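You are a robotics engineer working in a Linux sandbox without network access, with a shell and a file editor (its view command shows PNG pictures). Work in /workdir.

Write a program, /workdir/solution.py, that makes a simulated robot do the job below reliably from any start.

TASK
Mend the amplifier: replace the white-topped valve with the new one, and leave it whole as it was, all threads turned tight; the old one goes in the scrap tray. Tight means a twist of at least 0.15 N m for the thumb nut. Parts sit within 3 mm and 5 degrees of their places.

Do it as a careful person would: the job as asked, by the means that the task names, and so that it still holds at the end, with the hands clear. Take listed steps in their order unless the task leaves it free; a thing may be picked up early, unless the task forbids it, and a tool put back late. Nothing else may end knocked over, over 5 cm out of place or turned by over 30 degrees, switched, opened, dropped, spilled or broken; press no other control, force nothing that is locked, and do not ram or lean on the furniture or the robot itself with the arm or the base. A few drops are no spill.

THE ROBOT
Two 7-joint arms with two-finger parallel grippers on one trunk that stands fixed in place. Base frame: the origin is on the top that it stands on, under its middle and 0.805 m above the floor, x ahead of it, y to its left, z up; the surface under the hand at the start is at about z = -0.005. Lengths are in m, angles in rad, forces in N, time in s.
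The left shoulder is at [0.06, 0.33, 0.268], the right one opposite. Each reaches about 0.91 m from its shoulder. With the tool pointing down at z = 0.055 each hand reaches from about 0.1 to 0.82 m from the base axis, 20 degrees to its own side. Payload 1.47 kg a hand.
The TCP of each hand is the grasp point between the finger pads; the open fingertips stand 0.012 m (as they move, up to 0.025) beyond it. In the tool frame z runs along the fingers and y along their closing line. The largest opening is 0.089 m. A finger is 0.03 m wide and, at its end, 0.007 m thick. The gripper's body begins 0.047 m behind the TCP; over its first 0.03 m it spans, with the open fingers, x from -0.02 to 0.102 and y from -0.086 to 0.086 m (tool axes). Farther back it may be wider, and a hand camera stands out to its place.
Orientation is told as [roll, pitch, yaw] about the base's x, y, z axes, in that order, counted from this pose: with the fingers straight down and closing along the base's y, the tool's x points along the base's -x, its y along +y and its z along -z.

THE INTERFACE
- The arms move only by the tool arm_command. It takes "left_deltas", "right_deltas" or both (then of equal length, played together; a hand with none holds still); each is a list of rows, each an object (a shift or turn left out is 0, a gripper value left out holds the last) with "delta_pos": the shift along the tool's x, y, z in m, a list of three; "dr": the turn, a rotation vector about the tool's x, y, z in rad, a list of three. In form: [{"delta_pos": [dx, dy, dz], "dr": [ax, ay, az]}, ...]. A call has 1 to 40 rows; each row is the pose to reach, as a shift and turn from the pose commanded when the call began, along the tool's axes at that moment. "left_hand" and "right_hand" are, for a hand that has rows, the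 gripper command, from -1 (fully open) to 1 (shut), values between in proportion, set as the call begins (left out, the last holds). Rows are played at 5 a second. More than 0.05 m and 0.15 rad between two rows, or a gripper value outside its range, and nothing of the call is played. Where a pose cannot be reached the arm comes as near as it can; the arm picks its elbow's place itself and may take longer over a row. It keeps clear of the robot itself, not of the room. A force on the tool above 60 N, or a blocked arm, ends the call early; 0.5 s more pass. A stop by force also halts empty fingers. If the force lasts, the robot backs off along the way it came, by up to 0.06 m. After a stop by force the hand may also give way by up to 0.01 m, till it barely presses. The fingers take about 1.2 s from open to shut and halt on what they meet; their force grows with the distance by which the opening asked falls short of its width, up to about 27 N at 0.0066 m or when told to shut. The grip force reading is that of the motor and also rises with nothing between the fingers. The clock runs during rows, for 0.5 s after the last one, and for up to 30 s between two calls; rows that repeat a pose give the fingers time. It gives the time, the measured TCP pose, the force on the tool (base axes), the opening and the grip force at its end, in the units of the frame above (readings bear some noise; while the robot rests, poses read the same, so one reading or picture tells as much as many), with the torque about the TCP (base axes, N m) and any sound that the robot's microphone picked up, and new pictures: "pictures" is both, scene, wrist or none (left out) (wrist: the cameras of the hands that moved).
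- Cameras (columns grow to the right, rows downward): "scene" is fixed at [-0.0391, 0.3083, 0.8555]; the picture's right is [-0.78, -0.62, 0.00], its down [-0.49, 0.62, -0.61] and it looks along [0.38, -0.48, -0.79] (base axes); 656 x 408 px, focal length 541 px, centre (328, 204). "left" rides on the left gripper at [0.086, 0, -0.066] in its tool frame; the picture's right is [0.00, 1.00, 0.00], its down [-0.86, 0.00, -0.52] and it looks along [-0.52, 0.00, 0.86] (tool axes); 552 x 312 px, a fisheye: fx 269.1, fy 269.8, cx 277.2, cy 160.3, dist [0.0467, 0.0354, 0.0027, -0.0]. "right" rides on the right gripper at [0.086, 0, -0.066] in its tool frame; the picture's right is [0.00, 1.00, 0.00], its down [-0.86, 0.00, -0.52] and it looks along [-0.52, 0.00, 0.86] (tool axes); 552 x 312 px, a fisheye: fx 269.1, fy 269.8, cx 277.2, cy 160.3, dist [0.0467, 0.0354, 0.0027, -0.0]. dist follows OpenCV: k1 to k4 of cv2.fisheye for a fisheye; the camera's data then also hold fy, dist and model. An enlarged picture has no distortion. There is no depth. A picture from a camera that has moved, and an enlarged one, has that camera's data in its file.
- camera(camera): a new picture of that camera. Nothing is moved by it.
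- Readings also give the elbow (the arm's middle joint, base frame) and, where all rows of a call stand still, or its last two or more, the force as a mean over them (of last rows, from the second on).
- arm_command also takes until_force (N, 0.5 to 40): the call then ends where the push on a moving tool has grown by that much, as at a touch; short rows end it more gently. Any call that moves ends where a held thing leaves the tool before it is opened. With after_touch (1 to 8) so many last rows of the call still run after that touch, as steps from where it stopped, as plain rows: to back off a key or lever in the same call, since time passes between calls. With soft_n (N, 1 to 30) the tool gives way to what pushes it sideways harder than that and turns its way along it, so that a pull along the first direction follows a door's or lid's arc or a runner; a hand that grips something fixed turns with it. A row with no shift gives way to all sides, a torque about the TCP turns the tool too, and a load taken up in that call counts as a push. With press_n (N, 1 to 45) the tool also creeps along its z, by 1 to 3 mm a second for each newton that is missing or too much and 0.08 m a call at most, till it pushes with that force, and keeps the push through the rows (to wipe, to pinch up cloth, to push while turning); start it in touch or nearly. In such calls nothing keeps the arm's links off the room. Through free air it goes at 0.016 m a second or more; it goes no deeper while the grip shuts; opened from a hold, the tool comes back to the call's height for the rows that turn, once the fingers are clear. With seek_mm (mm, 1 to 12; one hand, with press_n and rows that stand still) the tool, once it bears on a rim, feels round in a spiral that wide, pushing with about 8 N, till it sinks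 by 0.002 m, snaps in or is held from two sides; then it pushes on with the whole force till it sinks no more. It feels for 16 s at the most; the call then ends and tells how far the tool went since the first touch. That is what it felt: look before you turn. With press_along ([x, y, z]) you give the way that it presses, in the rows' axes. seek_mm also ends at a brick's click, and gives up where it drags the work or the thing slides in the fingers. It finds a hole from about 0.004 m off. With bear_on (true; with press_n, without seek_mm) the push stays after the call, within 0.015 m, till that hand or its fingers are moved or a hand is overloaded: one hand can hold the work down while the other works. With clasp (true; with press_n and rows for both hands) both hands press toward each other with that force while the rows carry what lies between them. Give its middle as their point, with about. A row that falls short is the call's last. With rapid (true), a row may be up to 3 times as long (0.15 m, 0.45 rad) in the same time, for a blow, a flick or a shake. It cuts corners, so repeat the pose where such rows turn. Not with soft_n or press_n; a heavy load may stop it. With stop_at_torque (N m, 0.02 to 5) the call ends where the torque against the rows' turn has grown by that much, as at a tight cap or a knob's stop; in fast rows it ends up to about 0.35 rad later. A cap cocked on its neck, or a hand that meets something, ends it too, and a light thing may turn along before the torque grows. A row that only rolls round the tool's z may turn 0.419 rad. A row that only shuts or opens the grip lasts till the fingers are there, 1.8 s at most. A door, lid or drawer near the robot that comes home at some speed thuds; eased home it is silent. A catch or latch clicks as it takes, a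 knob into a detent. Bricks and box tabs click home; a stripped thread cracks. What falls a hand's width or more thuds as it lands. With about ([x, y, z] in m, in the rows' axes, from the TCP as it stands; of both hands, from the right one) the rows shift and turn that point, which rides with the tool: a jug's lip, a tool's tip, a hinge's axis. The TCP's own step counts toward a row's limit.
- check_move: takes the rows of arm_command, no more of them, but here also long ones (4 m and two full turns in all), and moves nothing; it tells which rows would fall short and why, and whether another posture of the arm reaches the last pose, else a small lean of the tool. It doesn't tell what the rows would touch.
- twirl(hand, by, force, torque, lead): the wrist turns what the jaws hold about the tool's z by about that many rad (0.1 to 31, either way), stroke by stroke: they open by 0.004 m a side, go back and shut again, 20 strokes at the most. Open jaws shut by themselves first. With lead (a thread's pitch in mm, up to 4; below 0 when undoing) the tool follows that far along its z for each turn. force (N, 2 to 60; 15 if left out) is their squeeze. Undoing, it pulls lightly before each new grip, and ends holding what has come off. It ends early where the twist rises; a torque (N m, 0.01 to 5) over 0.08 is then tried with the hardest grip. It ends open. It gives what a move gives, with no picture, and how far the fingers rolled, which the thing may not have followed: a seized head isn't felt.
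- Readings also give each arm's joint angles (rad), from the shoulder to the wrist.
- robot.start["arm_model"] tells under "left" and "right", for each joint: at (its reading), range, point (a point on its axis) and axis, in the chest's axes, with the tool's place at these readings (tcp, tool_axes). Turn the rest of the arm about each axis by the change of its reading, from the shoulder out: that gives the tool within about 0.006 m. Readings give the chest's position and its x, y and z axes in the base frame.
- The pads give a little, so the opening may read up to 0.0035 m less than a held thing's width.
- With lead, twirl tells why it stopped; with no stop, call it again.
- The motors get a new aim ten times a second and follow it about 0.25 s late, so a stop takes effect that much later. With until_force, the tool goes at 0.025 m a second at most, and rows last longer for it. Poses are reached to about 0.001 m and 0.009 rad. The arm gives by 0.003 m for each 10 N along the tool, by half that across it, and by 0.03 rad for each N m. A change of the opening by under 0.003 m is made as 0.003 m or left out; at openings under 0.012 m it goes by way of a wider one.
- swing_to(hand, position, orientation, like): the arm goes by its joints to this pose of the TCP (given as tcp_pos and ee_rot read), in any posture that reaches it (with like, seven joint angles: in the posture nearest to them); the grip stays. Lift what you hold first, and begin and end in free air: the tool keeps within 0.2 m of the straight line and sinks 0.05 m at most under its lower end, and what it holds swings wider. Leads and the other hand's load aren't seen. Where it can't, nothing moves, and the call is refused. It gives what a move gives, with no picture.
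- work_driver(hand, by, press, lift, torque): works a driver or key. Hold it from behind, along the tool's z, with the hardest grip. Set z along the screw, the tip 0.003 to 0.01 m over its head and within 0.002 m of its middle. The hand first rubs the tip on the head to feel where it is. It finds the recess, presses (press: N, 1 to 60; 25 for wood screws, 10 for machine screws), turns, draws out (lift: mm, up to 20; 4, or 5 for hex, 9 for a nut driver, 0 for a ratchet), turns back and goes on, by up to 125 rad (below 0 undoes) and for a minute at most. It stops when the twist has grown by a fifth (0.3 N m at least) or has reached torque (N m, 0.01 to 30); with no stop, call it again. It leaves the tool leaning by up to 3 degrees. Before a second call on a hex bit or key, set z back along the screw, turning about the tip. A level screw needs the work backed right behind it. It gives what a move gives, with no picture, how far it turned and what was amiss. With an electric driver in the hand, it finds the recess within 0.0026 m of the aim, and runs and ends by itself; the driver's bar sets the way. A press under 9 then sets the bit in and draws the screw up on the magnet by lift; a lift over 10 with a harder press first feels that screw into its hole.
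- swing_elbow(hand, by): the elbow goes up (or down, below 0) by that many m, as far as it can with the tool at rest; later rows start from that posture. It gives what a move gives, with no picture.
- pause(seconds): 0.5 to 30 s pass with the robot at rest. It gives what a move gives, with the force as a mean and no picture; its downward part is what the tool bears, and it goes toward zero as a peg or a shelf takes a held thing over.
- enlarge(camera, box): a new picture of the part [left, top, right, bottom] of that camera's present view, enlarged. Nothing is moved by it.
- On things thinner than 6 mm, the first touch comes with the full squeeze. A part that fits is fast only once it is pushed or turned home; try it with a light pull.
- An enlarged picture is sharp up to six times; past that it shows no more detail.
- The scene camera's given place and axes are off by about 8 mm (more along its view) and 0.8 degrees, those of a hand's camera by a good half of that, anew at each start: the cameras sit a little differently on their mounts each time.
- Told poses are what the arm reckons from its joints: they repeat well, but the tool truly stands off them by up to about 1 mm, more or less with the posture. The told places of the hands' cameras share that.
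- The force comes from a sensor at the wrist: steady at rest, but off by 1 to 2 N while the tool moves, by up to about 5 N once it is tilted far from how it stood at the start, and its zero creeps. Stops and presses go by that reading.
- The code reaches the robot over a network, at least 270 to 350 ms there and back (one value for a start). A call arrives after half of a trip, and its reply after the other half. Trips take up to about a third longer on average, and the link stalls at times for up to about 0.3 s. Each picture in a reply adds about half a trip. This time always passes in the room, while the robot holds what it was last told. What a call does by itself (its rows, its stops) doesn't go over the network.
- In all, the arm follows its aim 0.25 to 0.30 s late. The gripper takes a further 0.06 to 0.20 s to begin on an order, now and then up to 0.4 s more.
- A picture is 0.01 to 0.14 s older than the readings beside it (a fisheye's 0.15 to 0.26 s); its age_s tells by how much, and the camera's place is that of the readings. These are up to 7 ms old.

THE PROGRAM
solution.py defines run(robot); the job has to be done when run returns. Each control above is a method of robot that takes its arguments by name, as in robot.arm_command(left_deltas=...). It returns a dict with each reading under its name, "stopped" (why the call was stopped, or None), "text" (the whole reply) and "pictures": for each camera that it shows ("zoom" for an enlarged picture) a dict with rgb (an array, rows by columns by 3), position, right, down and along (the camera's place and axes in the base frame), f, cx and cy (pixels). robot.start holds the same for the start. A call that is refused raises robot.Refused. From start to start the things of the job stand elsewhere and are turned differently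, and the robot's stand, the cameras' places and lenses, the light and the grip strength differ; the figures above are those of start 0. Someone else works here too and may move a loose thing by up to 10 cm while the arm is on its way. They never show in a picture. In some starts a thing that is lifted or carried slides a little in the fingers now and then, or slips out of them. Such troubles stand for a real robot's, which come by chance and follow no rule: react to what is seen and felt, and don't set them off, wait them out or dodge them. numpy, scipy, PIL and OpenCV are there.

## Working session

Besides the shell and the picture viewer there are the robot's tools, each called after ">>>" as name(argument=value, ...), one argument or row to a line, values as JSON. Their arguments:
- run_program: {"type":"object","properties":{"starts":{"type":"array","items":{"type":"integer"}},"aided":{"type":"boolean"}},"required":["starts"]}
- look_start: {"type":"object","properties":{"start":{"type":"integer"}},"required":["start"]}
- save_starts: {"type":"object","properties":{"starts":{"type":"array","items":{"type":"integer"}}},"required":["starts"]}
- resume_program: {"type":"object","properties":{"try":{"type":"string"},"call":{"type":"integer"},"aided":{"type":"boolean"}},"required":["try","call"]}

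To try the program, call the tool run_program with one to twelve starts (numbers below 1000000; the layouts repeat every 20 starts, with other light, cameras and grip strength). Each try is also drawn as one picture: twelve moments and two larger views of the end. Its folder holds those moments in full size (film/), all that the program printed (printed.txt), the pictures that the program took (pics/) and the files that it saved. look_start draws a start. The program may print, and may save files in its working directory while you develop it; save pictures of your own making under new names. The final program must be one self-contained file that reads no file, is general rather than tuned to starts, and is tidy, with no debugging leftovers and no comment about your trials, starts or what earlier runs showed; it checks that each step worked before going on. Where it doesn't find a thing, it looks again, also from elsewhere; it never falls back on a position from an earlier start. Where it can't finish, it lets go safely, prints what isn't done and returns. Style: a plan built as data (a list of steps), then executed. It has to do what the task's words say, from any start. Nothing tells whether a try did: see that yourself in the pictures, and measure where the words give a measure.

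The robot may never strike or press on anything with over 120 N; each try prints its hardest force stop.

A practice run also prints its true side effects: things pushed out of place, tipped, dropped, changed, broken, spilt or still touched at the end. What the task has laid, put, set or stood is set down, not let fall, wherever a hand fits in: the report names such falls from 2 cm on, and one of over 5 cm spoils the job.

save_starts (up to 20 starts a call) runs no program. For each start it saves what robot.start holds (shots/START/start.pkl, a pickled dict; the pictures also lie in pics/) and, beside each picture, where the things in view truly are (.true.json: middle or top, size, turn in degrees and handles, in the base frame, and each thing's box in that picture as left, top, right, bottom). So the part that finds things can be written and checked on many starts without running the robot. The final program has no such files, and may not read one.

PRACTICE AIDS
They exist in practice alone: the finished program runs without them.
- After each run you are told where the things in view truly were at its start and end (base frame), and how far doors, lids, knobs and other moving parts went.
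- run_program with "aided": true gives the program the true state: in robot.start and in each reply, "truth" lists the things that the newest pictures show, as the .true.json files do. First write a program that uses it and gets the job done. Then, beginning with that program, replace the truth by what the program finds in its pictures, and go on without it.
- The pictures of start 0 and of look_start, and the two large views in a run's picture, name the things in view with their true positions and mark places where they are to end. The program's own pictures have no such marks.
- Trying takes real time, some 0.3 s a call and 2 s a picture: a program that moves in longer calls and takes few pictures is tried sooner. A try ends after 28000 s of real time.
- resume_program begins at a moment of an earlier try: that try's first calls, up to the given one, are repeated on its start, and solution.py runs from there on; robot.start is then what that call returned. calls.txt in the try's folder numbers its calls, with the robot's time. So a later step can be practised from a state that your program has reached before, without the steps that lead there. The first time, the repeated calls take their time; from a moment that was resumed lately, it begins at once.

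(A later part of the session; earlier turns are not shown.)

>>> run_program(
  starts=[221,224,227,228,229,231,232,233,234,235,236,238],
  aided=true,
)

```text
start 221: the program ran to its end; ended at 1453 s after 691 calls; force stops 0; side effects: none; picture: runs/033_start221/film.png
truly, at the start (base frame, m): valve cage middle [0.335, 0.024, 0.093], turned -96.0 degrees; preamp valve middle [0.34, 0.068, 0.077], turned -96.0 degrees; mains valve middle [0.33, -0.02, 0.081], turned -96.0 degrees; new valve middle [0.298, -0.14, 0.015], turned 52.0 degrees; thumb nut middle [0.344, 0.105, 0.145], turned -96.0 degrees; thumb nut middle [0.326, -0.058, 0.145], turned -96.0 degrees; white-topped valve middle [0.335, 0.024, 0.084], turned -96.0 degrees; scrap tray top [0.316, -0.281, 0.008], turned -96.0 degrees; fret rubber middle [0.541, -0.271, 0.488], turned -93.0 degrees; amplifier middle [0.365, 0.02, 0.077], turned -96.0 degrees; amplifier leaflet middle [0.55, -0.135, 0.139], turned -103.0 degrees; scrap tray middle [0.316, -0.281, 0.017], turned -96.0 degrees; amplifier board middle [0.319, 0.016, 0.01], turned -96.0 degrees; open wax tin middle [0.38, -0.424, 0.005], turned -96.0 degrees; bench tuner switch middle [0.572, 0.274, 0.04], turned to -0.0 degrees (shut 0.0, open 50.0); felt polishing block middle [0.221, -0.406, 0.013], turned -96.0 degrees
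truly, at the end (base frame, m): valve cage middle [0.335, 0.023, 0.093], turned -97.0 degrees; preamp valve middle [0.34, 0.068, 0.077], turned -96.0 degrees; mains valve middle [0.33, -0.02, 0.081], turned -96.0 degrees; new valve middle [0.335, 0.024, 0.084], turned 173.0 degrees; thumb nut middle [0.344, 0.105, 0.145], turned -179.0 degrees; thumb nut middle [0.326, -0.058, 0.145], turned -140.0 degrees; white-topped valve middle [0.319, -0.283, 0.019], turned -16.0 degrees; scrap tray top [0.316, -0.281, 0.008], turned -96.0 degrees; amplifier middle [0.365, 0.02, 0.077], turned -96.0 degrees; fret rubber middle [0.541, -0.271, 0.488], turned -93.0 degrees; felt polishing block middle [0.221, -0.406, 0.013], turned -96.0 degrees; bench tuner switch middle [0.572, 0.274, 0.04], turned to -0.0 degrees (shut 0.0, open 50.0); amplifier board middle [0.319, 0.016, 0.01], turned -96.0 degrees; open wax tin middle [0.38, -0.424, 0.005], turned -96.0 degrees
truly, parts that move: bench tuner switch turns from 0 (shut) to 50 (open) degrees: -0 at the start, -0 to -0 on the way, -0 at the end; battery tester test button slides from 0 (shut) to 4 (open) mm: -0 at the start, -0 to -0 on the way, -0 at the end; height gauge switch turns from 0 (shut) to 50 (open) degrees: -0 at the start, -0 to -0 on the way, -0 at the end; strings drawer slides from 0 (shut) to 336 (open) mm: 0 at the start, 0 to 0 on the way, 0 at the end; height gauge slider slides from 0 (shut) to 58 (open) mm: 0 at the start, 0 to 0 on the way, 0 at the end
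Setback while trying to take the bar off: what was held slipped out
The amplifier is mended and the old valve is in the scrap tray.
calls 691 clock 1452.6 wall 2171 cpu 67

start 224: the program ran to its end; ended at 1300 s after 627 calls; force stops 0; side effects: none; picture: runs/033_start224/film.png
truly, at the start (base frame, m): valve cage middle [0.329, 0.145, 0.091], turned -96.0 degrees; preamp valve middle [0.333, 0.189, 0.075], turned -96.0 degrees; mains valve middle [0.324, 0.102, 0.079], turned -96.0 degrees; new valve middle [0.211, 0.003, 0.013], turned 55.0 degrees; thumb nut middle [0.337, 0.227, 0.144], turned -72.0 degrees; thumb nut middle [0.32, 0.064, 0.143], turned 22.0 degrees; white-topped valve middle [0.329, 0.145, 0.082], turned -96.0 degrees; scrap tray top [0.311, -0.159, 0.006], turned -96.0 degrees; amplifier leaflet middle [0.58, -0.001, 0.137], turned -95.0 degrees; amplifier middle [0.358, 0.142, 0.075], turned -96.0 degrees; amplifier board middle [0.313, 0.137, 0.008], turned -96.0 degrees; scrap tray middle [0.311, -0.159, 0.015], turned -96.0 degrees; bench tuner switch middle [0.564, 0.397, 0.038], turned to -0.0 degrees (shut 0.0, open 50.0)
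truly, at the end (base frame, m): valve cage middle [0.33, 0.145, 0.091], turned -96.0 degrees; preamp valve middle [0.334, 0.19, 0.075], turned -96.0 degrees; mains valve middle [0.325, 0.102, 0.079], turned -96.0 degrees; new valve middle [0.33, 0.146, 0.082], turned 175.0 degrees; thumb nut middle [0.338, 0.227, 0.143], turned -79.0 degrees; thumb nut middle [0.321, 0.064, 0.143], turned -74.0 degrees; white-topped valve middle [0.316, -0.155, 0.017], turned 164.0 degrees; scrap tray top [0.311, -0.159, 0.006], turned -96.0 degrees; amplifier middle [0.359, 0.143, 0.075], turned -96.0 degrees; amplifier board middle [0.313, 0.137, 0.008], turned -96.0 degrees; bench tuner switch middle [0.564, 0.397, 0.038], turned to -0.0 degrees (shut 0.0, open 50.0)
truly, parts that move: bench tuner switch turns from 0 (shut) to 50 (open) degrees: -0 at the start, -0 to -0 on the way, -0 at the end; battery tester test button slides from 0 (shut) to 4 (open) mm: -0 at the start, -0 to -0 on the way, -0 at the end; height gauge switch turns from 0 (shut) to 50 (open) degrees: -0 at the start, -0 to -0 on the way, -0 at the end; height gauge slider slides from 0 (shut) to 58 (open) mm: 0 at the start, 0 to 0 on the way, 0 at the end
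The amplifier is mended and the old valve is in the scrap tray.
calls 627 clock 1299.6 wall 2067 cpu 56

start 227: the program ran to its end; ended at 651 s after 251 calls; force stops 1, the hardest at 180 N; side effects: none; picture: runs/033_start227/film.png
truly, at the start (base frame, m): valve cage middle [0.323, 0.1, 0.093], turned -85.0 degrees; new valve middle [0.379, -0.086, 0.015], turned 50.0 degrees; thumb nut middle [0.316, 0.182, 0.146], turned 163.0 degrees; thumb nut middle [0.33, 0.018, 0.147], turned -146.0 degrees; scrap tray top [0.214, -0.071, 0.009], turned 164.0 degrees; amplifier leaflet middle [0.585, 0.009, 0.139], turned -92.0 degrees; guitar slide middle [0.555, 0.482, 0.506], turned -86.0 degrees; amplifier middle [0.353, 0.103, 0.077], turned -85.0 degrees; scrap tray middle [0.214, -0.071, 0.017], turned 164.0 degrees; amplifier board middle [0.309, 0.089, 0.01], turned -85.0 degrees; bench tuner switch middle [0.505, 0.392, 0.04], turned to -0.0 degrees (shut 0.0, open 50.0); open wax tin middle [0.455, -0.33, 0.006], turned 95.0 degrees; felt polishing block middle [0.296, -0.344, 0.014], turned -85.0 degrees
truly, at the end (base frame, m): keeper bar middle [0.323, 0.1, 0.12], turned -85.0 degrees; valve cage middle [0.287, 0.768, 0.033], turned -4.0 degrees; preamp valve middle [0.319, 0.144, 0.077], turned -85.0 degrees; mains valve middle [0.326, 0.056, 0.081], turned -85.0 degrees; new valve middle [0.38, -0.084, 0.015], turned 50.0 degrees; thumb nut middle [0.389, 0.367, 0.011], turned -120.0 degrees; thumb nut middle [0.394, 0.327, 0.011], turned 153.0 degrees; white-topped valve middle [0.323, 0.1, 0.084], turned -85.0 degrees; scrap tray top [0.214, -0.071, 0.009], turned 164.0 degrees; amplifier middle [0.353, 0.103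, 0.077], turned -85.0 degrees; guitar slide middle [0.555, 0.482, 0.506], turned -86.0 degrees; amplifier board middle [0.309, 0.089, 0.01], turned -85.0 degrees; bench tuner switch middle [0.505, 0.392, 0.04], turned to -0.0 degrees (shut 0.0, open 50.0); felt polishing block middle [0.296, -0.344, 0.014], turned -85.0 degrees
truly, parts that move: bench tuner switch turns from 0 (shut) to 50 (open) degrees: -0 at the start, -0 to -0 on the way, -0 at the end; battery tester test button slides from 0 (shut) to 4 (open) mm: -0 at the start, -0 to -0 on the way, -0 at the end; cloths drawer slides from 0 (shut) to 336 (open) mm: 26.6 at the start, 26.6 to 26.6 on the way, 26.6 at the end; height gauge switch turns from 0 (shut) to 50 (open) degrees: -0 at the start, -0 to -0 on the way, -0 at the end; strings drawer slides from 0 (shut) to 336 (open) mm: 0 at the start, 0 to 0 on the way, 0 at the end; height gauge slider slides from 0 (shut) to 58 (open) mm: 0 at the start, 0 to 0 on the way, 0 at the end; coil meter range dial turns from 0 (shut) to 140 (open) degrees: 22.5 at the start, 22.5 to 22.5 on the way, 22.5 at the end; coil meter switch turns from 0 (shut) to 50 (open) degrees: -0 at the start, -0 to -0 on the way, -0 at the end
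Setback while trying to take the cage off: what was held slipped out
Setback while trying to take the cage off: the cage is not where it was
Setback while trying to take the cage off: the arm was stopped: stopped (left hand): the force on the tool passed its limit at 180 N (the readings are from after the stop); the commanded pose is now the measured one
Setback while trying to take the cage off: the cage is not where it was
Setback while trying to take the cage off: the cage is not to be seen
Not done: take the cage off; take the bar off; find the white-topped valve; pull the old valve; put the old valve in the scrap tray; lay the new valve ready; plug the new valve in; put the bar on; put the cage on; set the right nut on; tighten the right nut; set the left nut on; tighten the left nut; see that the old valve is still in the tray; take the hands clear
calls 251 clock 651.2 wall 1009 cpu 147

start 228: the program ran to its end; ended at 1355 s after 648 calls; force stops 0; side effects: none; picture: runs/033_start228/film.png
truly, at the start (base frame, m): valve cage middle [0.318, 0.103, 0.09], turned -83.0 degrees; preamp valve middle [0.313, 0.147, 0.074], turned -83.0 degrees; mains valve middle [0.323, 0.06, 0.078], turned -83.0 degrees; new valve middle [0.222, -0.003, 0.012], turned 47.0 degrees; thumb nut middle [0.308, 0.185, 0.143], turned -8.0 degrees; thumb nut middle [0.327, 0.022, 0.142], turned -83.0 degrees; white-topped valve middle [0.318, 0.103, 0.081], turned -83.0 degrees; scrap tray top [0.368, -0.198, 0.005], turned -83.0 degrees; fret file middle [0.571, 0.109, 0.48], turned -78.0 degrees; fret rubber middle [0.604, -0.131, 0.487], turned -77.0 degrees; guitar slide middle [0.551, 0.374, 0.502], turned -80.0 degrees; guitar slide middle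 [0.546, 0.432, 0.502], turned -85.0 degrees; amplifier middle [0.347, 0.107, 0.074], turned -83.0 degrees; rosewood fingerboard blank middle [0.659, 0.073, 0.478], turned -83.0 degrees; punch stand middle [0.693, -0.21, 0.498], turned 101.0 degrees; bench tuner switch middle [0.491, 0.401, 0.037], turned to -0.0 degrees (shut 0.0, open 50.0)
truly, at the end (base frame, m): valve cage middle [0.319, 0.103, 0.09], turned -83.0 degrees; new valve middle [0.318, 0.103, 0.081], turned -144.0 degrees; thumb nut middle [0.309, 0.185, 0.142], turned 5.0 degrees; thumb nut middle [0.328, 0.022, 0.142], turned -139.0 degrees; white-topped valve middle [0.37, -0.201, 0.016], turned -23.0 degrees; scrap tray top [0.369, -0.198, 0.005], turned -83.0 degrees; guitar slide middle [0.568, 0.255, 0.502], turned -84.0 degrees; guitar slide middle [0.561, 0.312, 0.502], turned -81.0 degrees; fret file middle [0.571, 0.109, 0.48], turned -78.0 degrees; guitar slide middle [0.551, 0.374, 0.502], turned -80.0 degrees; guitar slide middle [0.546, 0.432, 0.502], turned -85.0 degrees; guitar slide middle [0.619, 0.319, 0.502], turned -83.0 degrees; amplifier middle [0.348, 0.107, 0.074], turned -83.0 degrees; guitar slide middle [0.628, 0.261, 0.502], turned -84.0 degrees; guitar slide middle [0.613, 0.38, 0.502], turned -85.0 degrees; guitar slide middle [0.538, 0.492, 0.502], turned -84.0 degrees
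truly, parts that move: bench tuner switch turns from 0 (shut) to 50 (open) degrees: -0 at the start, -0 to -0 on the way, -0 at the end; battery tester test button slides from 0 (shut) to 4 (open) mm: -0 at the start, -0 to -0 on the way, -0 at the end; height gauge switch turns from 0 (shut) to 50 (open) degrees: -0 at the start, -0 to -0 on the way, -0 at the end; height gauge slider slides from 0 (shut) to 58 (open) mm: 0 at the start, 0 to 0 on the way, 0 at the end
The amplifier is mended and the old valve is in the scrap tray.
calls 648 clock 1354.5 wall 2167 cpu 52

start 229: the program ran to its end; ended at 1464 s after 714 calls; force stops 0; side effects: none; picture: runs/033_start229/film.png
truly, at the start (base frame, m): valve cage middle [0.323, 0.083, 0.096], turned -88.0 degrees; preamp valve middle [0.321, 0.127, 0.08], turned -88.0 degrees; mains valve middle [0.325, 0.039, 0.084], turned -88.0 degrees; new valve middle [0.25, -0.111, 0.018], turned -13.0 degrees; thumb nut middle [0.32, 0.165, 0.149], turned 77.0 degrees; thumb nut middle [0.327, 0.001, 0.148], turned -88.0 degrees; white-topped valve middle [0.323, 0.083, 0.087], turned -88.0 degrees; scrap tray top [0.315, -0.211, 0.012], turned 95.0 degrees; fret rubber middle [0.596, -0.187, 0.494], turned -90.0 degrees; fret file middle [0.584, 0.026, 0.486], turned -89.0 degrees; rosewood fingerboard blank middle [0.656, 0.067, 0.485], turned -81.0 degrees; amplifier middle [0.353, 0.085, 0.08], turned -88.0 degrees; guitar slide middle [0.576, 0.336, 0.509], turned -85.0 degrees; punch stand middle [0.674, -0.256, 0.505], turned 100.0 degrees; amplifier leaflet middle [0.566, 0.001, 0.142], turned -94.0 degrees; amplifier board middle [0.309, 0.073, 0.013], turned -88.0 degrees
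truly, at the end (base frame, m): valve cage middle [0.324, 0.084, 0.096], turned -88.0 degrees; preamp valve middle [0.321, 0.128, 0.08], turned -88.0 degrees; mains valve middle [0.325, 0.04, 0.084], turned -88.0 degrees; new valve middle [0.323, 0.084, 0.087], turned -148.0 degrees; thumb nut middle [0.32, 0.166, 0.148], turned 2.0 degrees; thumb nut middle [0.327, 0.002, 0.148], turned -132.0 degrees; white-topped valve middle [0.318, -0.213, 0.022], turned -24.0 degrees; scrap tray top [0.316, -0.211, 0.012], turned 95.0 degrees; guitar slide middle [0.581, 0.273, 0.509], turned -85.0 degrees; guitar slide middle [0.584, 0.216, 0.509], turned -88.0 degrees; guitar slide middle [0.576, 0.336, 0.509], turned -85.0 degrees; guitar slide middle [0.576, 0.394, 0.509], turned -89.0 degrees; fret file middle [0.584, 0.026, 0.486], turned -89.0 degrees; amplifier middle [0.353, 0.085, 0.08], turned -88.0 degrees; guitar slide middle [0.572, 0.455, 0.509], turned -89.0 degrees; guitar slide middle [0.64, 0.276, 0.509], turned -87.0 degrees
truly, parts that move: bench tuner switch turns from 0 (shut) to 50 (open) degrees: -0 at the start, -0 to -0 on the way, -0 at the end; battery tester test button slides from 0 (shut) to 4 (open) mm: -0 at the start, -0 to -0 on the way, -0 at the end; height gauge switch turns from 0 (shut) to 50 (open) degrees: -0 at the start, -0 to -0 on the way, -0 at the end; height gauge slider slides from 0 (shut) to 58 (open) mm: 0 at the start, 0 to 0 on the way, 0 at the end
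Setback while trying to take the bar off: what was held slipped out
Setback while trying to put the cage on: what was held slipped out
The amplifier is mended and the old valve is in the scrap tray.
calls 714 clock 1464.1 wall 2162 cpu 70

start 231: the program ran to its end; ended at 1253 s after 610 calls; force stops 0; side effects: none; picture: runs/033_start231/film.png
truly, at the start (base frame, m): valve cage middle [0.298, 0.076, 0.09], turned -86.0 degrees; preamp valve middle [0.295, 0.12, 0.074], turned -86.0 degrees; mains valve middle [0.302, 0.032, 0.078], turned -86.0 degrees; new valve middle [0.181, -0.097, 0.012], turned 10.0 degrees; thumb nut middle [0.292, 0.158, 0.143], turned -52.0 degrees; thumb nut middle [0.305, -0.006, 0.144], turned 60.0 degrees; white-topped valve middle [0.298, 0.076, 0.081], turned -86.0 degrees; scrap tray top [0.294, -0.208, 0.006], turned 165.0 degrees; guitar slide middle [0.554, 0.217, 0.503], turned -86.0 degrees; fret file middle [0.557, 0.025, 0.48], turned -92.0 degrees; guitar slide middle [0.534, 0.456, 0.503], turned -87.0 degrees; punch stand middle [0.656, -0.257, 0.499], turned 87.0 degrees; amplifier leaflet middle [0.564, -0.04, 0.136], turned -91.0 degrees; scrap tray middle [0.294, -0.208, 0.014], turned 165.0 degrees; amplifier middle [0.328, 0.078, 0.074], turned -86.0 degrees; amplifier board middle [0.284, 0.065, 0.007], turned -86.0 degrees
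truly, at the end (base frame, m): valve cage middle [0.299, 0.076, 0.09], turned -85.0 degrees; new valve middle [0.299, 0.076, 0.081], turned -146.0 degrees; thumb nut middle [0.293, 0.158, 0.142], turned 81.0 degrees; thumb nut middle [0.305, -0.005, 0.142], turned -136.0 degrees; white-topped valve middle [0.295, -0.208, 0.016], turned 145.0 degrees; scrap tray top [0.294, -0.208, 0.006], turned 165.0 degrees; fret file middle [0.557, 0.025, 0.48], turned -92.0 degrees; guitar slide middle [0.534, 0.456, 0.503], turned -87.0 degrees; amplifier middle [0.329, 0.079, 0.074], turned -85.0 degrees; bench tuner switch middle [0.484, 0.366, 0.037], turned to -0.0 degrees (shut 0.0, open 50.0); amplifier board middle [0.285, 0.065, 0.007], turned -86.0 degrees; felt polishing block middle [0.268, -0.368, 0.011], turned -86.0 degrees
truly, parts that move: bench tuner switch turns from 0 (shut) to 50 (open) degrees: -0 at the start, -0 to -0 on the way, -0 at the end; cloths drawer slides from 0 (shut) to 336 (open) mm: 31.4 at the start, 31.4 to 31.4 on the way, 31.4 at the end; battery tester test button slides from 0 (shut) to 4 (open) mm: -0 at the start, -0 to -0 on the way, -0 at the end; height gauge switch turns from 0 (shut) to 50 (open) degrees: -0 at the start, -0 to -0 on the way, -0 at the end; height gauge slider slides from 0 (shut) to 58 (open) mm: 0 at the start, 0 to 0 on the way, 0 at the end
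The amplifier is mended and the old valve is in the scrap tray.
calls 610 clock 1252.8 wall 1989 cpu 52

start 232: the program ran to its end; ended at 1497 s after 719 calls; force stops 0; side effects: none; picture: runs/033_start232/film.png
truly, at the start (base frame, m): valve cage middle [0.333, 0.122, 0.094], turned -96.0 degrees; preamp valve middle [0.338, 0.165, 0.078], turned -96.0 degrees; mains valve middle [0.328, 0.078, 0.083], turned -96.0 degrees; new valve middle [0.249, 0.052, 0.016], turned -47.0 degrees; thumb nut middle [0.342, 0.203, 0.146], turned -96.0 degrees; thumb nut middle [0.324, 0.04, 0.146], turned -96.0 degrees; white-topped valve middle [0.333, 0.122, 0.085], turned -96.0 degrees; scrap tray top [0.315, -0.183, 0.01], turned -96.0 degrees; fret file middle [0.558, 0.006, 0.485], turned -99.0 degrees; guitar slide middle [0.611, 0.213, 0.507], turned -97.0 degrees; guitar slide middle [0.617, 0.27, 0.507], turned -94.0 degrees; guitar slide middle [0.671, 0.206, 0.507], turned -97.0 degrees; guitar slide middle [0.676, 0.264, 0.507], turned -96.0 degrees; amplifier middle [0.363, 0.118, 0.078], turned -96.0 degrees; amplifier leaflet middle [0.58, -0.014, 0.14], turned -91.0 degrees; scrap tray middle [0.315, -0.183, 0.018], turned -96.0 degrees
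truly, at the end (base frame, m): valve cage middle [0.334, 0.12, 0.094], turned -96.0 degrees; preamp valve middle [0.339, 0.165, 0.078], turned -96.0 degrees; mains valve middle [0.329, 0.077, 0.083], turned -96.0 degrees; new valve middle [0.334, 0.121, 0.085], turned -157.0 degrees; thumb nut middle [0.343, 0.203, 0.146], turned 55.0 degrees; thumb nut middle [0.325, 0.04, 0.146], turned 47.0 degrees; white-topped valve middle [0.318, -0.186, 0.02], turned 163.0 degrees; scrap tray top [0.316, -0.184, 0.01], turned -96.0 degrees; guitar slide middle [0.611, 0.213, 0.507], turned -97.0 degrees; guitar slide middle [0.617, 0.27, 0.507], turned -94.0 degrees; amplifier middle [0.364, 0.118, 0.078], turned -96.0 degrees; fret file middle [0.558, 0.006, 0.485], turned -99.0 degrees; amplifier board middle [0.318, 0.113, 0.011], turned -96.0 degrees; guitar slide middle [0.671, 0.206, 0.507], turned -97.0 degrees; guitar slide middle [0.676, 0.264, 0.507], turned -96.0 degrees; bench tuner switch middle [0.569, 0.372, 0.042], turned to -0.0 degrees (shut 0.0, open 50.0)
truly, parts that move: bench tuner switch turns from 0 (shut) to 50 (open) degrees: -0 at the start, -0 to -0 on the way, -0 at the end; battery tester test button slides from 0 (shut) to 4 (open) mm: -0 at the start, -0 to -0 on the way, -0 at the end; height gauge switch turns from 0 (shut) to 50 (open) degrees: -0 at the start, -0 to -0 on the way, -0 at the end; height gauge slider slides from 0 (shut) to 58 (open) mm: 0 at the start, 0 to 0 on the way, 0 at the end
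Setback while trying to put the old valve in the scrap tray: the old valve is not where it was
Setback while trying to plug the new valve in: the new valve is not where it was
The amplifier is mended and the old valve is in the scrap tray.
calls 719 clock 1496.4 wall 2292 cpu 65

start 233: the program ran to its end; ended at 1483 s after 707 calls; force stops 0; side effects: none; picture: runs/033_start233/film.png
truly, at the start (base frame, m): valve cage middle [0.288, 0.131, 0.093], turned -97.0 degrees; preamp valve middle [0.293, 0.175, 0.077], turned -97.0 degrees; mains valve middle [0.283, 0.088, 0.081], turned -97.0 degrees; new valve middle [0.266, -0.042, 0.015], turned 43.0 degrees; thumb nut middle [0.298, 0.213, 0.145], turned -97.0 degrees; thumb nut middle [0.279, 0.05, 0.146], turned 16.0 degrees; white-topped valve middle [0.288, 0.131, 0.084], turned -97.0 degrees; scrap tray top [0.238, -0.147, 0.009], turned -142.0 degrees; guitar slide middle [0.566, 0.221, 0.506], turned -97.0 degrees; amplifier leaflet middle [0.532, -0.041, 0.139], turned -100.0 degrees; amplifier middle [0.318, 0.128, 0.077], turned -97.0 degrees; scrap tray middle [0.238, -0.147, 0.017], turned -142.0 degrees; amplifier board middle [0.272, 0.123, 0.01], turned -97.0 degrees; bench tuner switch middle [0.526, 0.38, 0.04], turned to -0.0 degrees (shut 0.0, open 50.0)
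truly, at the end (base frame, m): valve cage middle [0.289, 0.131, 0.093], turned -96.0 degrees; preamp valve middle [0.294, 0.175, 0.077], turned -97.0 degrees; mains valve middle [0.283, 0.087, 0.081], turned -97.0 degrees; new valve middle [0.288, 0.131, 0.084], turned 143.0 degrees; thumb nut middle [0.298, 0.213, 0.145], turned 68.0 degrees; thumb nut middle [0.279, 0.05, 0.145], turned 30.0 degrees; white-topped valve middle [0.242, -0.145, 0.019], turned 158.0 degrees; scrap tray top [0.239, -0.147, 0.009], turned -142.0 degrees; guitar slide middle [0.566, 0.221, 0.506], turned -97.0 degrees; amplifier middle [0.318, 0.128, 0.077], turned -97.0 degrees; amplifier board middle [0.272, 0.123, 0.01], turned -97.0 degrees; bench tuner switch middle [0.526, 0.38, 0.04], turned to -0.0 degrees (shut 0.0, open 50.0)
truly, parts that move: bench tuner switch turns from 0 (shut) to 50 (open) degrees: -0 at the start, -0 to -0 on the way, -0 at the end; battery tester test button slides from 0 (shut) to 4 (open) mm: -0 at the start, -0 to -0 on the way, -0 at the end; height gauge switch turns from 0 (shut) to 50 (open) degrees: -0 at the start, -0 to -0 on the way, -0 at the end; height gauge slider slides from 0 (shut) to 58 (open) mm: 0 at the start, 0 to 0 on the way, 0 at the end
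Setback while trying to take the cage off: what was held slipped out
Setback while trying to lay the new valve ready: the new valve is not where it was
Setback while trying to lay the new valve ready: the new valve is not where it was
Setback while trying to lay the new valve ready: the fingers met something
The amplifier is mended and the old valve is in the scrap tray.
calls 707 clock 1482.5 wall 2230 cpu 82

start 234: the program ran to its end; ended at 1491 s after 740 calls; force stops 1, the hardest at 60 N; side effects: none; picture: runs/033_start234/film.png
truly, at the start (base frame, m): 
truly, at the end (base frame, m): 
truly, parts that move: bench tuner switch turns from 0 (shut) to 50 (open) degrees: -0 at the start, -0 to -0 on the way, -0 at the end; battery tester test button slides from 0 (shut) to 4 (open) mm: -0 at the start, -0 to -0 on the way, -0 at the end; height gauge switch turns from 0 (shut) to 50 (open) degrees: -0 at the start, -0 to -0 on the way, -0 at the end; height gauge slider slides from 0 (shut) to 58 (open) mm: 0 at the start, 0 to 0 on the way, 0 at the end
The amplifier is mended and the old valve is in the scrap tray.
calls 740 clock 1490.8 wall 2260 cpu 53

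start 235: the program ran to its end; ended at 1308 s after 622 calls; force stops 0; side effects: none; picture: runs/033_start235/film.png
truly, at the start (base frame, m): 
truly, at the end (base frame, m): valve cage middle [0.342, 0.005, 0.088], turned -92.0 degrees; preamp valve middle [0.344, 0.049, 0.072], turned -92.0 degrees; mains valve middle [0.341, -0.039, 0.076], turned -92.0 degrees; new valve middle [0.342, 0.005, 0.079], turned -152.0 degrees; thumb nut middle [0.345, 0.087, 0.14], turned -179.0 degrees; thumb nut middle [0.339, -0.077, 0.14], turned 72.0 degrees; white-topped valve middle [0.199, -0.139, 0.014], turned -43.0 degrees; scrap tray top [0.202, -0.141, 0.004], turned -103.0 degrees; guitar slide middle [0.614, 0.236, 0.501], turned -89.0 degrees; guitar slide middle [0.618, 0.294, 0.501], turned -94.0 degrees; guitar slide middle [0.614, 0.173, 0.501], turned -90.0 degrees; guitar slide middle [0.612, 0.115, 0.501], turned -93.0 degrees; guitar slide middle [0.675, 0.232, 0.501], turned -94.0 degrees; guitar slide middle [0.673, 0.171, 0.501], turned -92.0 degrees; felt polishing block middle [0.26, -0.433, 0.009], turned -92.0 degrees; amplifier middle [0.372, 0.004, 0.072], turned -92.0 degrees
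truly, parts that move: bench tuner switch turns from 0 (shut) to 50 (open) degrees: -0 at the start, -0 to -0 on the way, -0 at the end; battery tester test button slides from 0 (shut) to 4 (open) mm: -0 at the start, -0 to -0 on the way, -0 at the end; height gauge switch turns from 0 (shut) to 50 (open) degrees: -0 at the start, -0 to -0 on the way, -0 at the end; height gauge slider slides from 0 (shut) to 58 (open) mm: 0 at the start, 0 to 0 on the way, 0 at the end
The amplifier is mended and the old valve is in the scrap tray.
calls 622 clock 1307.5 wall 2120 cpu 57

start 236: the program ran to its end; ended at 1314 s after 625 calls; force stops 0; side effects: none; picture: runs/033_start236/film.png
truly, at the start (base frame, m): valve cage middle [0.317, 0.074, 0.092], turned -86.0 degrees; new valve middle [0.193, 0.008, 0.014], turned -21.0 degrees; thumb nut middle [0.312, 0.156, 0.144], turned -86.0 degrees; thumb nut middle [0.322, -0.007, 0.145], turned -95.0 degrees; scrap tray top [0.341, -0.196, 0.007], turned 146.0 degrees; guitar slide middle [0.575, 0.212, 0.504], turned -87.0 degrees; fret file middle [0.574, -0.003, 0.482], turned -84.0 degrees; amplifier middle [0.347, 0.076, 0.076], turned -86.0 degrees; scrap tray middle [0.341, -0.196, 0.016], turned 146.0 degrees; rosewood fingerboard blank middle [0.644, 0.052, 0.48], turned -88.0 degrees; amplifier leaflet middle [0.583, 0.004, 0.138], turned -90.0 degrees; punch stand middle [0.669, -0.26, 0.5], turned 93.0 degrees; amplifier board middle [0.303, 0.063, 0.009], turned -86.0 degrees; bench tuner switch middle [0.507, 0.362, 0.039], turned to -0.0 degrees (shut 0.0, open 50.0); open wax tin middle [0.439, -0.359, 0.004], turned -86.0 degrees; felt polishing block middle [0.279, -0.369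, 0.012], turned -86.0 degrees
truly, at the end (base frame, m): valve cage middle [0.317, 0.075, 0.092], turned -86.0 degrees; new valve middle [0.317, 0.075, 0.082], turned -146.0 degrees; thumb nut middle [0.312, 0.157, 0.144], turned -169.0 degrees; thumb nut middle [0.322, -0.007, 0.144], turned -37.0 degrees; white-topped valve middle [0.341, -0.198, 0.017], turned -14.0 degrees; scrap tray top [0.341, -0.195, 0.007], turned 146.0 degrees; guitar slide middle [0.575, 0.212, 0.504], turned -87.0 degrees; fret file middle [0.574, -0.003, 0.482], turned -84.0 degrees; amplifier middle [0.347, 0.077, 0.076], turned -86.0 degrees; bench tuner switch middle [0.507, 0.362, 0.039], turned to -0.0 degrees (shut 0.0, open 50.0); amplifier board middle [0.303, 0.064, 0.009], turned -86.0 degrees; rosewood fingerboard blank middle [0.644, 0.052, 0.48], turned -88.0 degrees; felt polishing block middle [0.279, -0.369, 0.012], turned -86.0 degrees
truly, parts that move: bench tuner switch turns from 0 (shut) to 50 (open) degrees: -0 at the start, -0 to -0 on the way, -0 at the end; battery tester test button slides from 0 (shut) to 4 (open) mm: -0 at the start, -0 to -0 on the way, -0 at the end; height gauge switch turns from 0 (shut) to 50 (open) degrees: -0 at the start, -0 to -0 on the way, -0 at the end; height gauge slider slides from 0 (shut) to 58 (open) mm: 0 at the start, 0 to 0 on the way, 0 at the end
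The amplifier is mended and the old valve is in the scrap tray.
calls 625 clock 1313.5 wall 2094 cpu 49

start 238: the program ran to its end; ended at 1405 s after 694 calls; force stops 0; side effects: none; picture: runs/033_start238/film.png
truly, at the start (base frame, m): valve cage middle [0.304, 0.093, 0.093], turned -90.0 degrees; preamp valve middle [0.304, 0.136, 0.077], turned -90.0 degrees; mains valve middle [0.304, 0.048, 0.081], turned -90.0 degrees; new valve middle [0.203, 0.064, 0.015], turned -28.0 degrees; thumb nut middle [0.305, 0.174, 0.145], turned 87.0 degrees; thumb nut middle [0.304, 0.01, 0.145], turned -90.0 degrees; white-topped valve middle [0.304, 0.092, 0.084], turned -90.0 degrees; scrap tray top [0.324, -0.185, 0.009], turned -34.0 degrees; fret file middle [0.538, 0.002, 0.483], turned -91.0 degrees; guitar slide middle [0.571, 0.212, 0.506], turned -91.0 degrees; guitar slide middle [0.571, 0.27, 0.506], turned -88.0 degrees; guitar slide middle [0.569, 0.333, 0.506], turned -87.0 degrees; amplifier leaflet middle [0.558, -0.004, 0.139], turned -102.0 degrees; guitar slide middle [0.631, 0.212, 0.506], turned -91.0 degrees; guitar slide middle [0.63, 0.27, 0.506], turned -90.0 degrees; scrap tray middle [0.324, -0.185, 0.017], turned -34.0 degrees
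truly, at the end (base frame, m): valve cage middle [0.305, 0.093, 0.093], turned -90.0 degrees; preamp valve middle [0.305, 0.137, 0.077], turned -90.0 degrees; mains valve middle [0.305, 0.049, 0.081], turned -90.0 degrees; new valve middle [0.304, 0.095, 0.084], turned 179.0 degrees; thumb nut middle [0.305, 0.175, 0.145], turned 4.0 degrees; thumb nut middle [0.305, 0.011, 0.145], turned -133.0 degrees; white-topped valve middle [0.327, -0.186, 0.019], turned -34.0 degrees; scrap tray top [0.325, -0.184, 0.009], turned -34.0 degrees; guitar slide middle [0.571, 0.27, 0.506], turned -88.0 degrees; guitar slide middle [0.571, 0.212, 0.506], turned -91.0 degrees; guitar slide middle [0.569, 0.333, 0.506], turned -87.0 degrees; fret file middle [0.538, 0.002, 0.483], turned -91.0 degrees; amplifier middle [0.335, 0.093, 0.077], turned -90.0 degrees; guitar slide middle [0.63, 0.27, 0.506], turned -90.0 degrees; guitar slide middle [0.631, 0.212, 0.506], turned -91.0 degrees; amplifier board middle [0.29, 0.083, 0.01], turned -90.0 degrees
truly, parts that move: bench tuner switch turns from 0 (shut) to 50 (open) degrees: -0 at the start, -0 to -0 on the way, -0 at the end; battery tester test button slides from 0 (shut) to 4 (open) mm: -0 at the start, -0 to -0 on the way, -0 at the end; height gauge switch turns from 0 (shut) to 50 (open) degrees: -0 at the start, -0 to -0 on the way, -0 at the end; height gauge slider slides from 0 (shut) to 58 (open) mm: 0 at the start, 0 to 0 on the way, 0 at the end
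Setback while trying to put the bar on: the bar is not home
The amplifier is mended and the old valve is in the scrap tray.
calls 694 clock 1404.5 wall 2164 cpu 60
```

```bash
cd /workdir && grep -n SETBACK runs/033_start227/notes.txt | cut -c1-120; awk '/===== take the cage off/{f=1} f' runs/033_start227/notes.txt | sed -e 's/ T \[[^]]*\]//' -e 's/  */ /g' | cut -c1-165 | sed -n 14,75p
```

```text
181:[150 344.8] SETBACK take the cage off what was held slipped out
208:[173 404.9] SETBACK take the cage off the cage is not where it was
227:[186 443.5] SETBACK take the cage off the arm was stopped: stopped (left hand): the force on the tool passed its lim
260:[211 507.0] SETBACK take the cage off the cage is not where it was
328:[247 637.9] SETBACK take the cage off the cage is not to be seen
[143 326.9] . l [0.3234 0.1005 0.1393] e [ 0.3 0.3 -0.2] [2. 0. 1.] w 0.0676 F [-0.1 -0.3 0.2] q [ 0.7 -0.3 0. 2.6 0. 0.8 -0.8] {'until_force': 5} 
[144 328.6] . l [0.3233 0.1003 0.1349] e [ 0.2 0.1 -0.6] [2. 0. 1.] w 0.0676 F [-0.1 -0.4 0. ] q [ 0.7 -0.3 0. 2.6 0. 0.8 -0.8] {'until_force': 3} 
[145 329.9] . l [0.3234 0.1002 0.1351] e [ 0.3 0. -0.4] [-0. -0. 1.] w 0.0676 F [-0.1 -0.2 0. ] q [ 0.7 -0.3 0. 2.6 0. 0.8 -0.8] 
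[146 332.1] . l [0.3233 0.1002 0.1351] e [ 0.2 0. -0.4] [-0. -0. 1.] w 0.0539 F [-0.5 -0.6 0.3] q [ 0.7 -0.3 0. 2.6 0. 0.8 -0.8] 
[147 337.7] . l [0.3231 0.0999 0.2473] e [-0. -0.3 -0.2] [ 2. -2. 1.] w 0.0539 F [ 0.1 0. -3.9] q [ 0.7 -0.4 0. 2.4 0. 1.2 -0.8] {'until_force': 12} 
[148 339.4] . l [0.3231 0.0999 0.2624] e [ 0. -0.3 -0.3] [ 2. -2. 0.] w 0.0539 F [-0.3 -0.4 -4. ] q [ 0.7 -0.4 0. 2.4 0. 1.2 -0.8] 
[149 339.4] check every row is in reach
[149 339.4] chose 0.006 [ 0.3938 1.0274 0.0837 -0.9407 -0. -0. ]
[150 344.8] . l [0.2631 0.6672 0.2082] e [-0.6 -0. 0.5] [-2. -0. 2.] w 0.0167 F [ 0. -0.7 -0.1] q [-0. -0.4 -0.9 2.3 -0.3 1.1 -0.7] ['heard: thud', 'stopped in row 1
[150 344.8] SETBACK take the cage off what was held slipped out
[152 347.5] . l [0.2631 0.6671 0.2082] e [ 0. -0.1 0. ] [-0. 2. -2.] w 0.0099 F [ 0.3 -0.4 -0.1] q [-0. -0.4 -0.9 2.3 -0.3 1.1 -0.7] 
[153 350.7] . l [0.263 0.6675 0.2631] e [-0.1 0.3 0.2] [0. 0. 0.] w 0.0099 F [ 0.1 -0.4 0. ] q [-0.1 -0.4 -0.8 2.2 -0.3 1.3 -0.6] {'until_force': 11.9} 
[155 357.6] . l [0.3239 0.1 0.2051] e [ 0.8 -0.2 0.4] [-2. -3. 5.] w 0.0883 F [-0.2 -0.6 0.1] q [ 0.7 -0.4 -0. 2.5 -0. 1. -0.8] 
[156 357.6] see (0.027, 0.097) 0.4073 [ 1.73 -0.33 -1.55] [ 0. 0. -18.] [0.3248 0.1001 0.1372]
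[157 363.2] . l [0.215 0.6589 0.2749] e [-0.1 0.1 0.2] [ 3. -2. 2.] w 0.0883 F [-0.2 -0.4 -0.2] q [-0.2 -0.6 -0.8 2.3 -0.4 1.3 -0.5] 
[158 363.2] search cage 0 0.5615 [0.2763 0.7539 0.0957]
[160 363.2] see (0.027, 0.097) 0.6026 [ 2.74 0.18 -10.26] [ 0. -0. 10.] [0.2765 0.7574 0.0854]
[160 363.2] search cage 0 0.3603 [0.273 0.8098 0.0957]
[160 363.2] search cage 0.043 0.4108 [0.2904 0.7343 0.1387]
[160 363.2] search cage 0.095 0.3428 [0.3166 0.7199 0.1907]
[160 363.2] search cage 0.134 0.2438 [0.2531 0.6574 0.2297]
[161 377.1] . l [0.2154 0.7354 0.2758] e [-0.3 0.4 1.1] [ 1. -2. 3.] w 0.0883 F [-0.3 -0.5 0.1] q [-0. -0.3 -1. 2.1 -0.3 1.3 -0.7] 
[162 377.1] search cage 0 0.4746 [0.3018 0.7619 0.0957]
[164 377.1] see (0.027, 0.097) 0.5865 [-0.35 0.06 -5.83] [ 0. -0. -10.] [0.2994 0.7617 0.0899]
[164 377.1] search cage 0 0.3626 [0.2613 0.7652 0.0957]
[164 377.1] search cage 0.043 0.3723 [0.2836 0.7585 0.1387]
[164 377.1] search cage 0.095 0.322 [0.2425 0.7341 0.1907]
[164 377.1] search cage 0.134 0.2687 [0.2056 0.704 0.2297]
[165 391.8] . l [0.2939 0.6665 0.2751] e [-0.3 -0.3 0.4] [2. 0. 4.] w 0.0883 F [ 0. -0.3 0.1] q [ 0. -0.4 -0.9 2.1 -0.3 1.3 -0.6] 
[166 391.8] search cage 0 0.4739 [0.2876 0.7536 0.0957]
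[168 391.8] see (0.027, 0.097) 0.6517 [ 2.79 5.52 -7.37] [0. 0. 9.] [0.2853 0.7559 0.0883]
[169 391.8] check every row is in reach
[169 391.8] chose 0.0184 [ 0.4817 1.0842 0.0853 -1.1738 -0. 0. ]
[170 402.0] . l [0.2857 0.756 0.1441] e [0.4 0.1 0.1] [ 2. -0. 4.] w 0.0883 F [-0.3 -0.3 0.2] q [-0. 0.3 -1.1 2.1 0.3 0.9 -1.4] 
[171 403.4] . l [0.2851 0.756 0.1298] e [-0.2 0.1 -0.5] [ 0. -0. 4.] w 0.0883 F [-0.1 -0.4 -0.1] q [-0. 0.3 -1.1 2.1 0.4 0.9 -1.5] {'until_force': 6} 
[173 404.9] see (0.027, 0.097) 0.3869 [1.23 1.04 3.06] [ 0. 0. -3.] [0.2844 0.7572 0.0914]
[173 404.9] SETBACK take the cage off the cage is not where it was
[175 410.0] . l [0.2852 0.7561 0.1302] e [-0.1 0.2 -0.1] [ 2. -0. 4.] w 0.0883 F [-0.1 -0.5 -0.1] q [-0. 0.3 -1.1 2.1 0.4 0.9 -1.5] 
[176 413.7] . l [0.2856 0.7561 0.1995] e [0.3 0.2 0.4] [ 2. -0. 4.] w 0.0883 F [ 0. -0.5 0.1] q [ 0.1 0.2 -1.2 2. 0.2 1. -1.3] {'until_force': 11.9} 
[178 420.0] . l [0.3216 0.0993 0.2059] e [-1.5 -0.9 1.2] [-3. -3. -1.] w 0.0883 F [-0.2 -0.4 0.4] q [ 0.8 -0.4 -0.1 2.5 -0. 1. -0.7] 
[179 420.0] see (0.027, 0.097) 0.4839 [-0.16 -0.03 -0.79] [0. 0. 3.] [0.3229 0.1002 0.1379]
[180 426.0] . l [0.237 0.746 0.2755] e [-0.4 0.5 0.8] [-7. 0. -2.] w 0.0883 F [-0.2 -0.5 -0.2] q [ 0.2 -0.3 -1.2 2. -0.3 1.3 -0.7] 
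[181 426.0] search cage 0 0.4442 [0.3055 0.7622 0.0957]
[181 426.0] search cage 0.043 0.3916 [0.3235 0.7684 0.1387]
[181 426.0] search cage 0.095 0.3216 [0.2566 0.7379 0.1907]
[181 426.0] search cage 0.134 0.265 [0.2847 0.7641 0.2297]
[182 434.0] . l [0.2376 0.8227 0.275 ] e [-0.4 0.1 0.3] [-4. -4. -3.] w 0.0883 F [-0.1 -0.8 0.3] q [ 0.9 -0.4 -1.9 1.7 -0.4 1.3 -0.7] 
[183 434.0] search cage 0 0.3964 [0.305 0.7737 0.0957]
[183 434.0] search cage 0.043 0.38 [0.3231 0.7814 0.1387]
[183 434.0] search cage 0.095 0.3621 [0.2565 0.876 0.1907]
[183 434.0] search cage 0.134 0.2843 [0.3654 0.8264 0.2297]
[184 434.0] check every row is in reach
[185 441.4] . l [0.2378 0.8224 0.2751] e [-0.2 -0.2 0.4] [-4. -4. -3.] w 0.0883 F [-0.1 -0.7 0.3] q [ 0.9 -0.4 -1.9 1.7 -0.4 1.3 -0.7] 
[185 441.4] swing from [ 0.88 -0.368 -1.92 1.702 -0.351 1.325 -0.654]
[186 443.5] . l [0.4567 0.5611 0.3087] e [133.6 460.9 34. ] [-177. -48. 1125.] w 0.0883 F [-0.1 -0.6 -1.8] q [ 0.8 -0.4 -1.2 1.9 -0.2 1.3 -0.7] {'swing': 0.0} ['stop
[186 443.5] SETBACK take the cage off the arm was stopped: stopped (left hand): the force on the tool passed its limit at 180 N (the readings are from after the stop
[188 446.0] . l [0.4552 0.5637 0.3078] e [-1.5 2.6 -0.9] [ 4. 18. 3.] w 0.0883 F [-1.7 -1. -0.2] q [ 0.8 -0.4 -1.2 1.9 -0.2 1.3 -0.7] 
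[190 451.4] . l [0.3226 0.0999 0.2054] e [-0.5 -0.3 0.7] [2. 0. 0.] w 0.0883 F [-0.2 -0.3 -0.3] q [ 1.2 -0.4 -0.4 2.5 -0.2 1.1 -0.6] 
[191 451.4] see (0.027, 0.097) 0.51 [ 0.6 -0.41 -1.07] [ 0. -0. -0.] [0.3237 0.0999 0.1376]
[192 457.5] . l [0.2366 0.7459 0.275 ] e [-0.8 0.4 0.3] [-1. -0. 3.] w 0.0883 F [-0.4 -0.3 -0.1] q [ 0.4 -0.6 -1.3 2. -0.6 1.4 -0.4] 
[193 457.5] search cage 0 0.4392 [0.3069 0.7628 0.0957]
[193 457.5] search cage 0.043 0.3871 [0.3235 0.77 0.1387]
```

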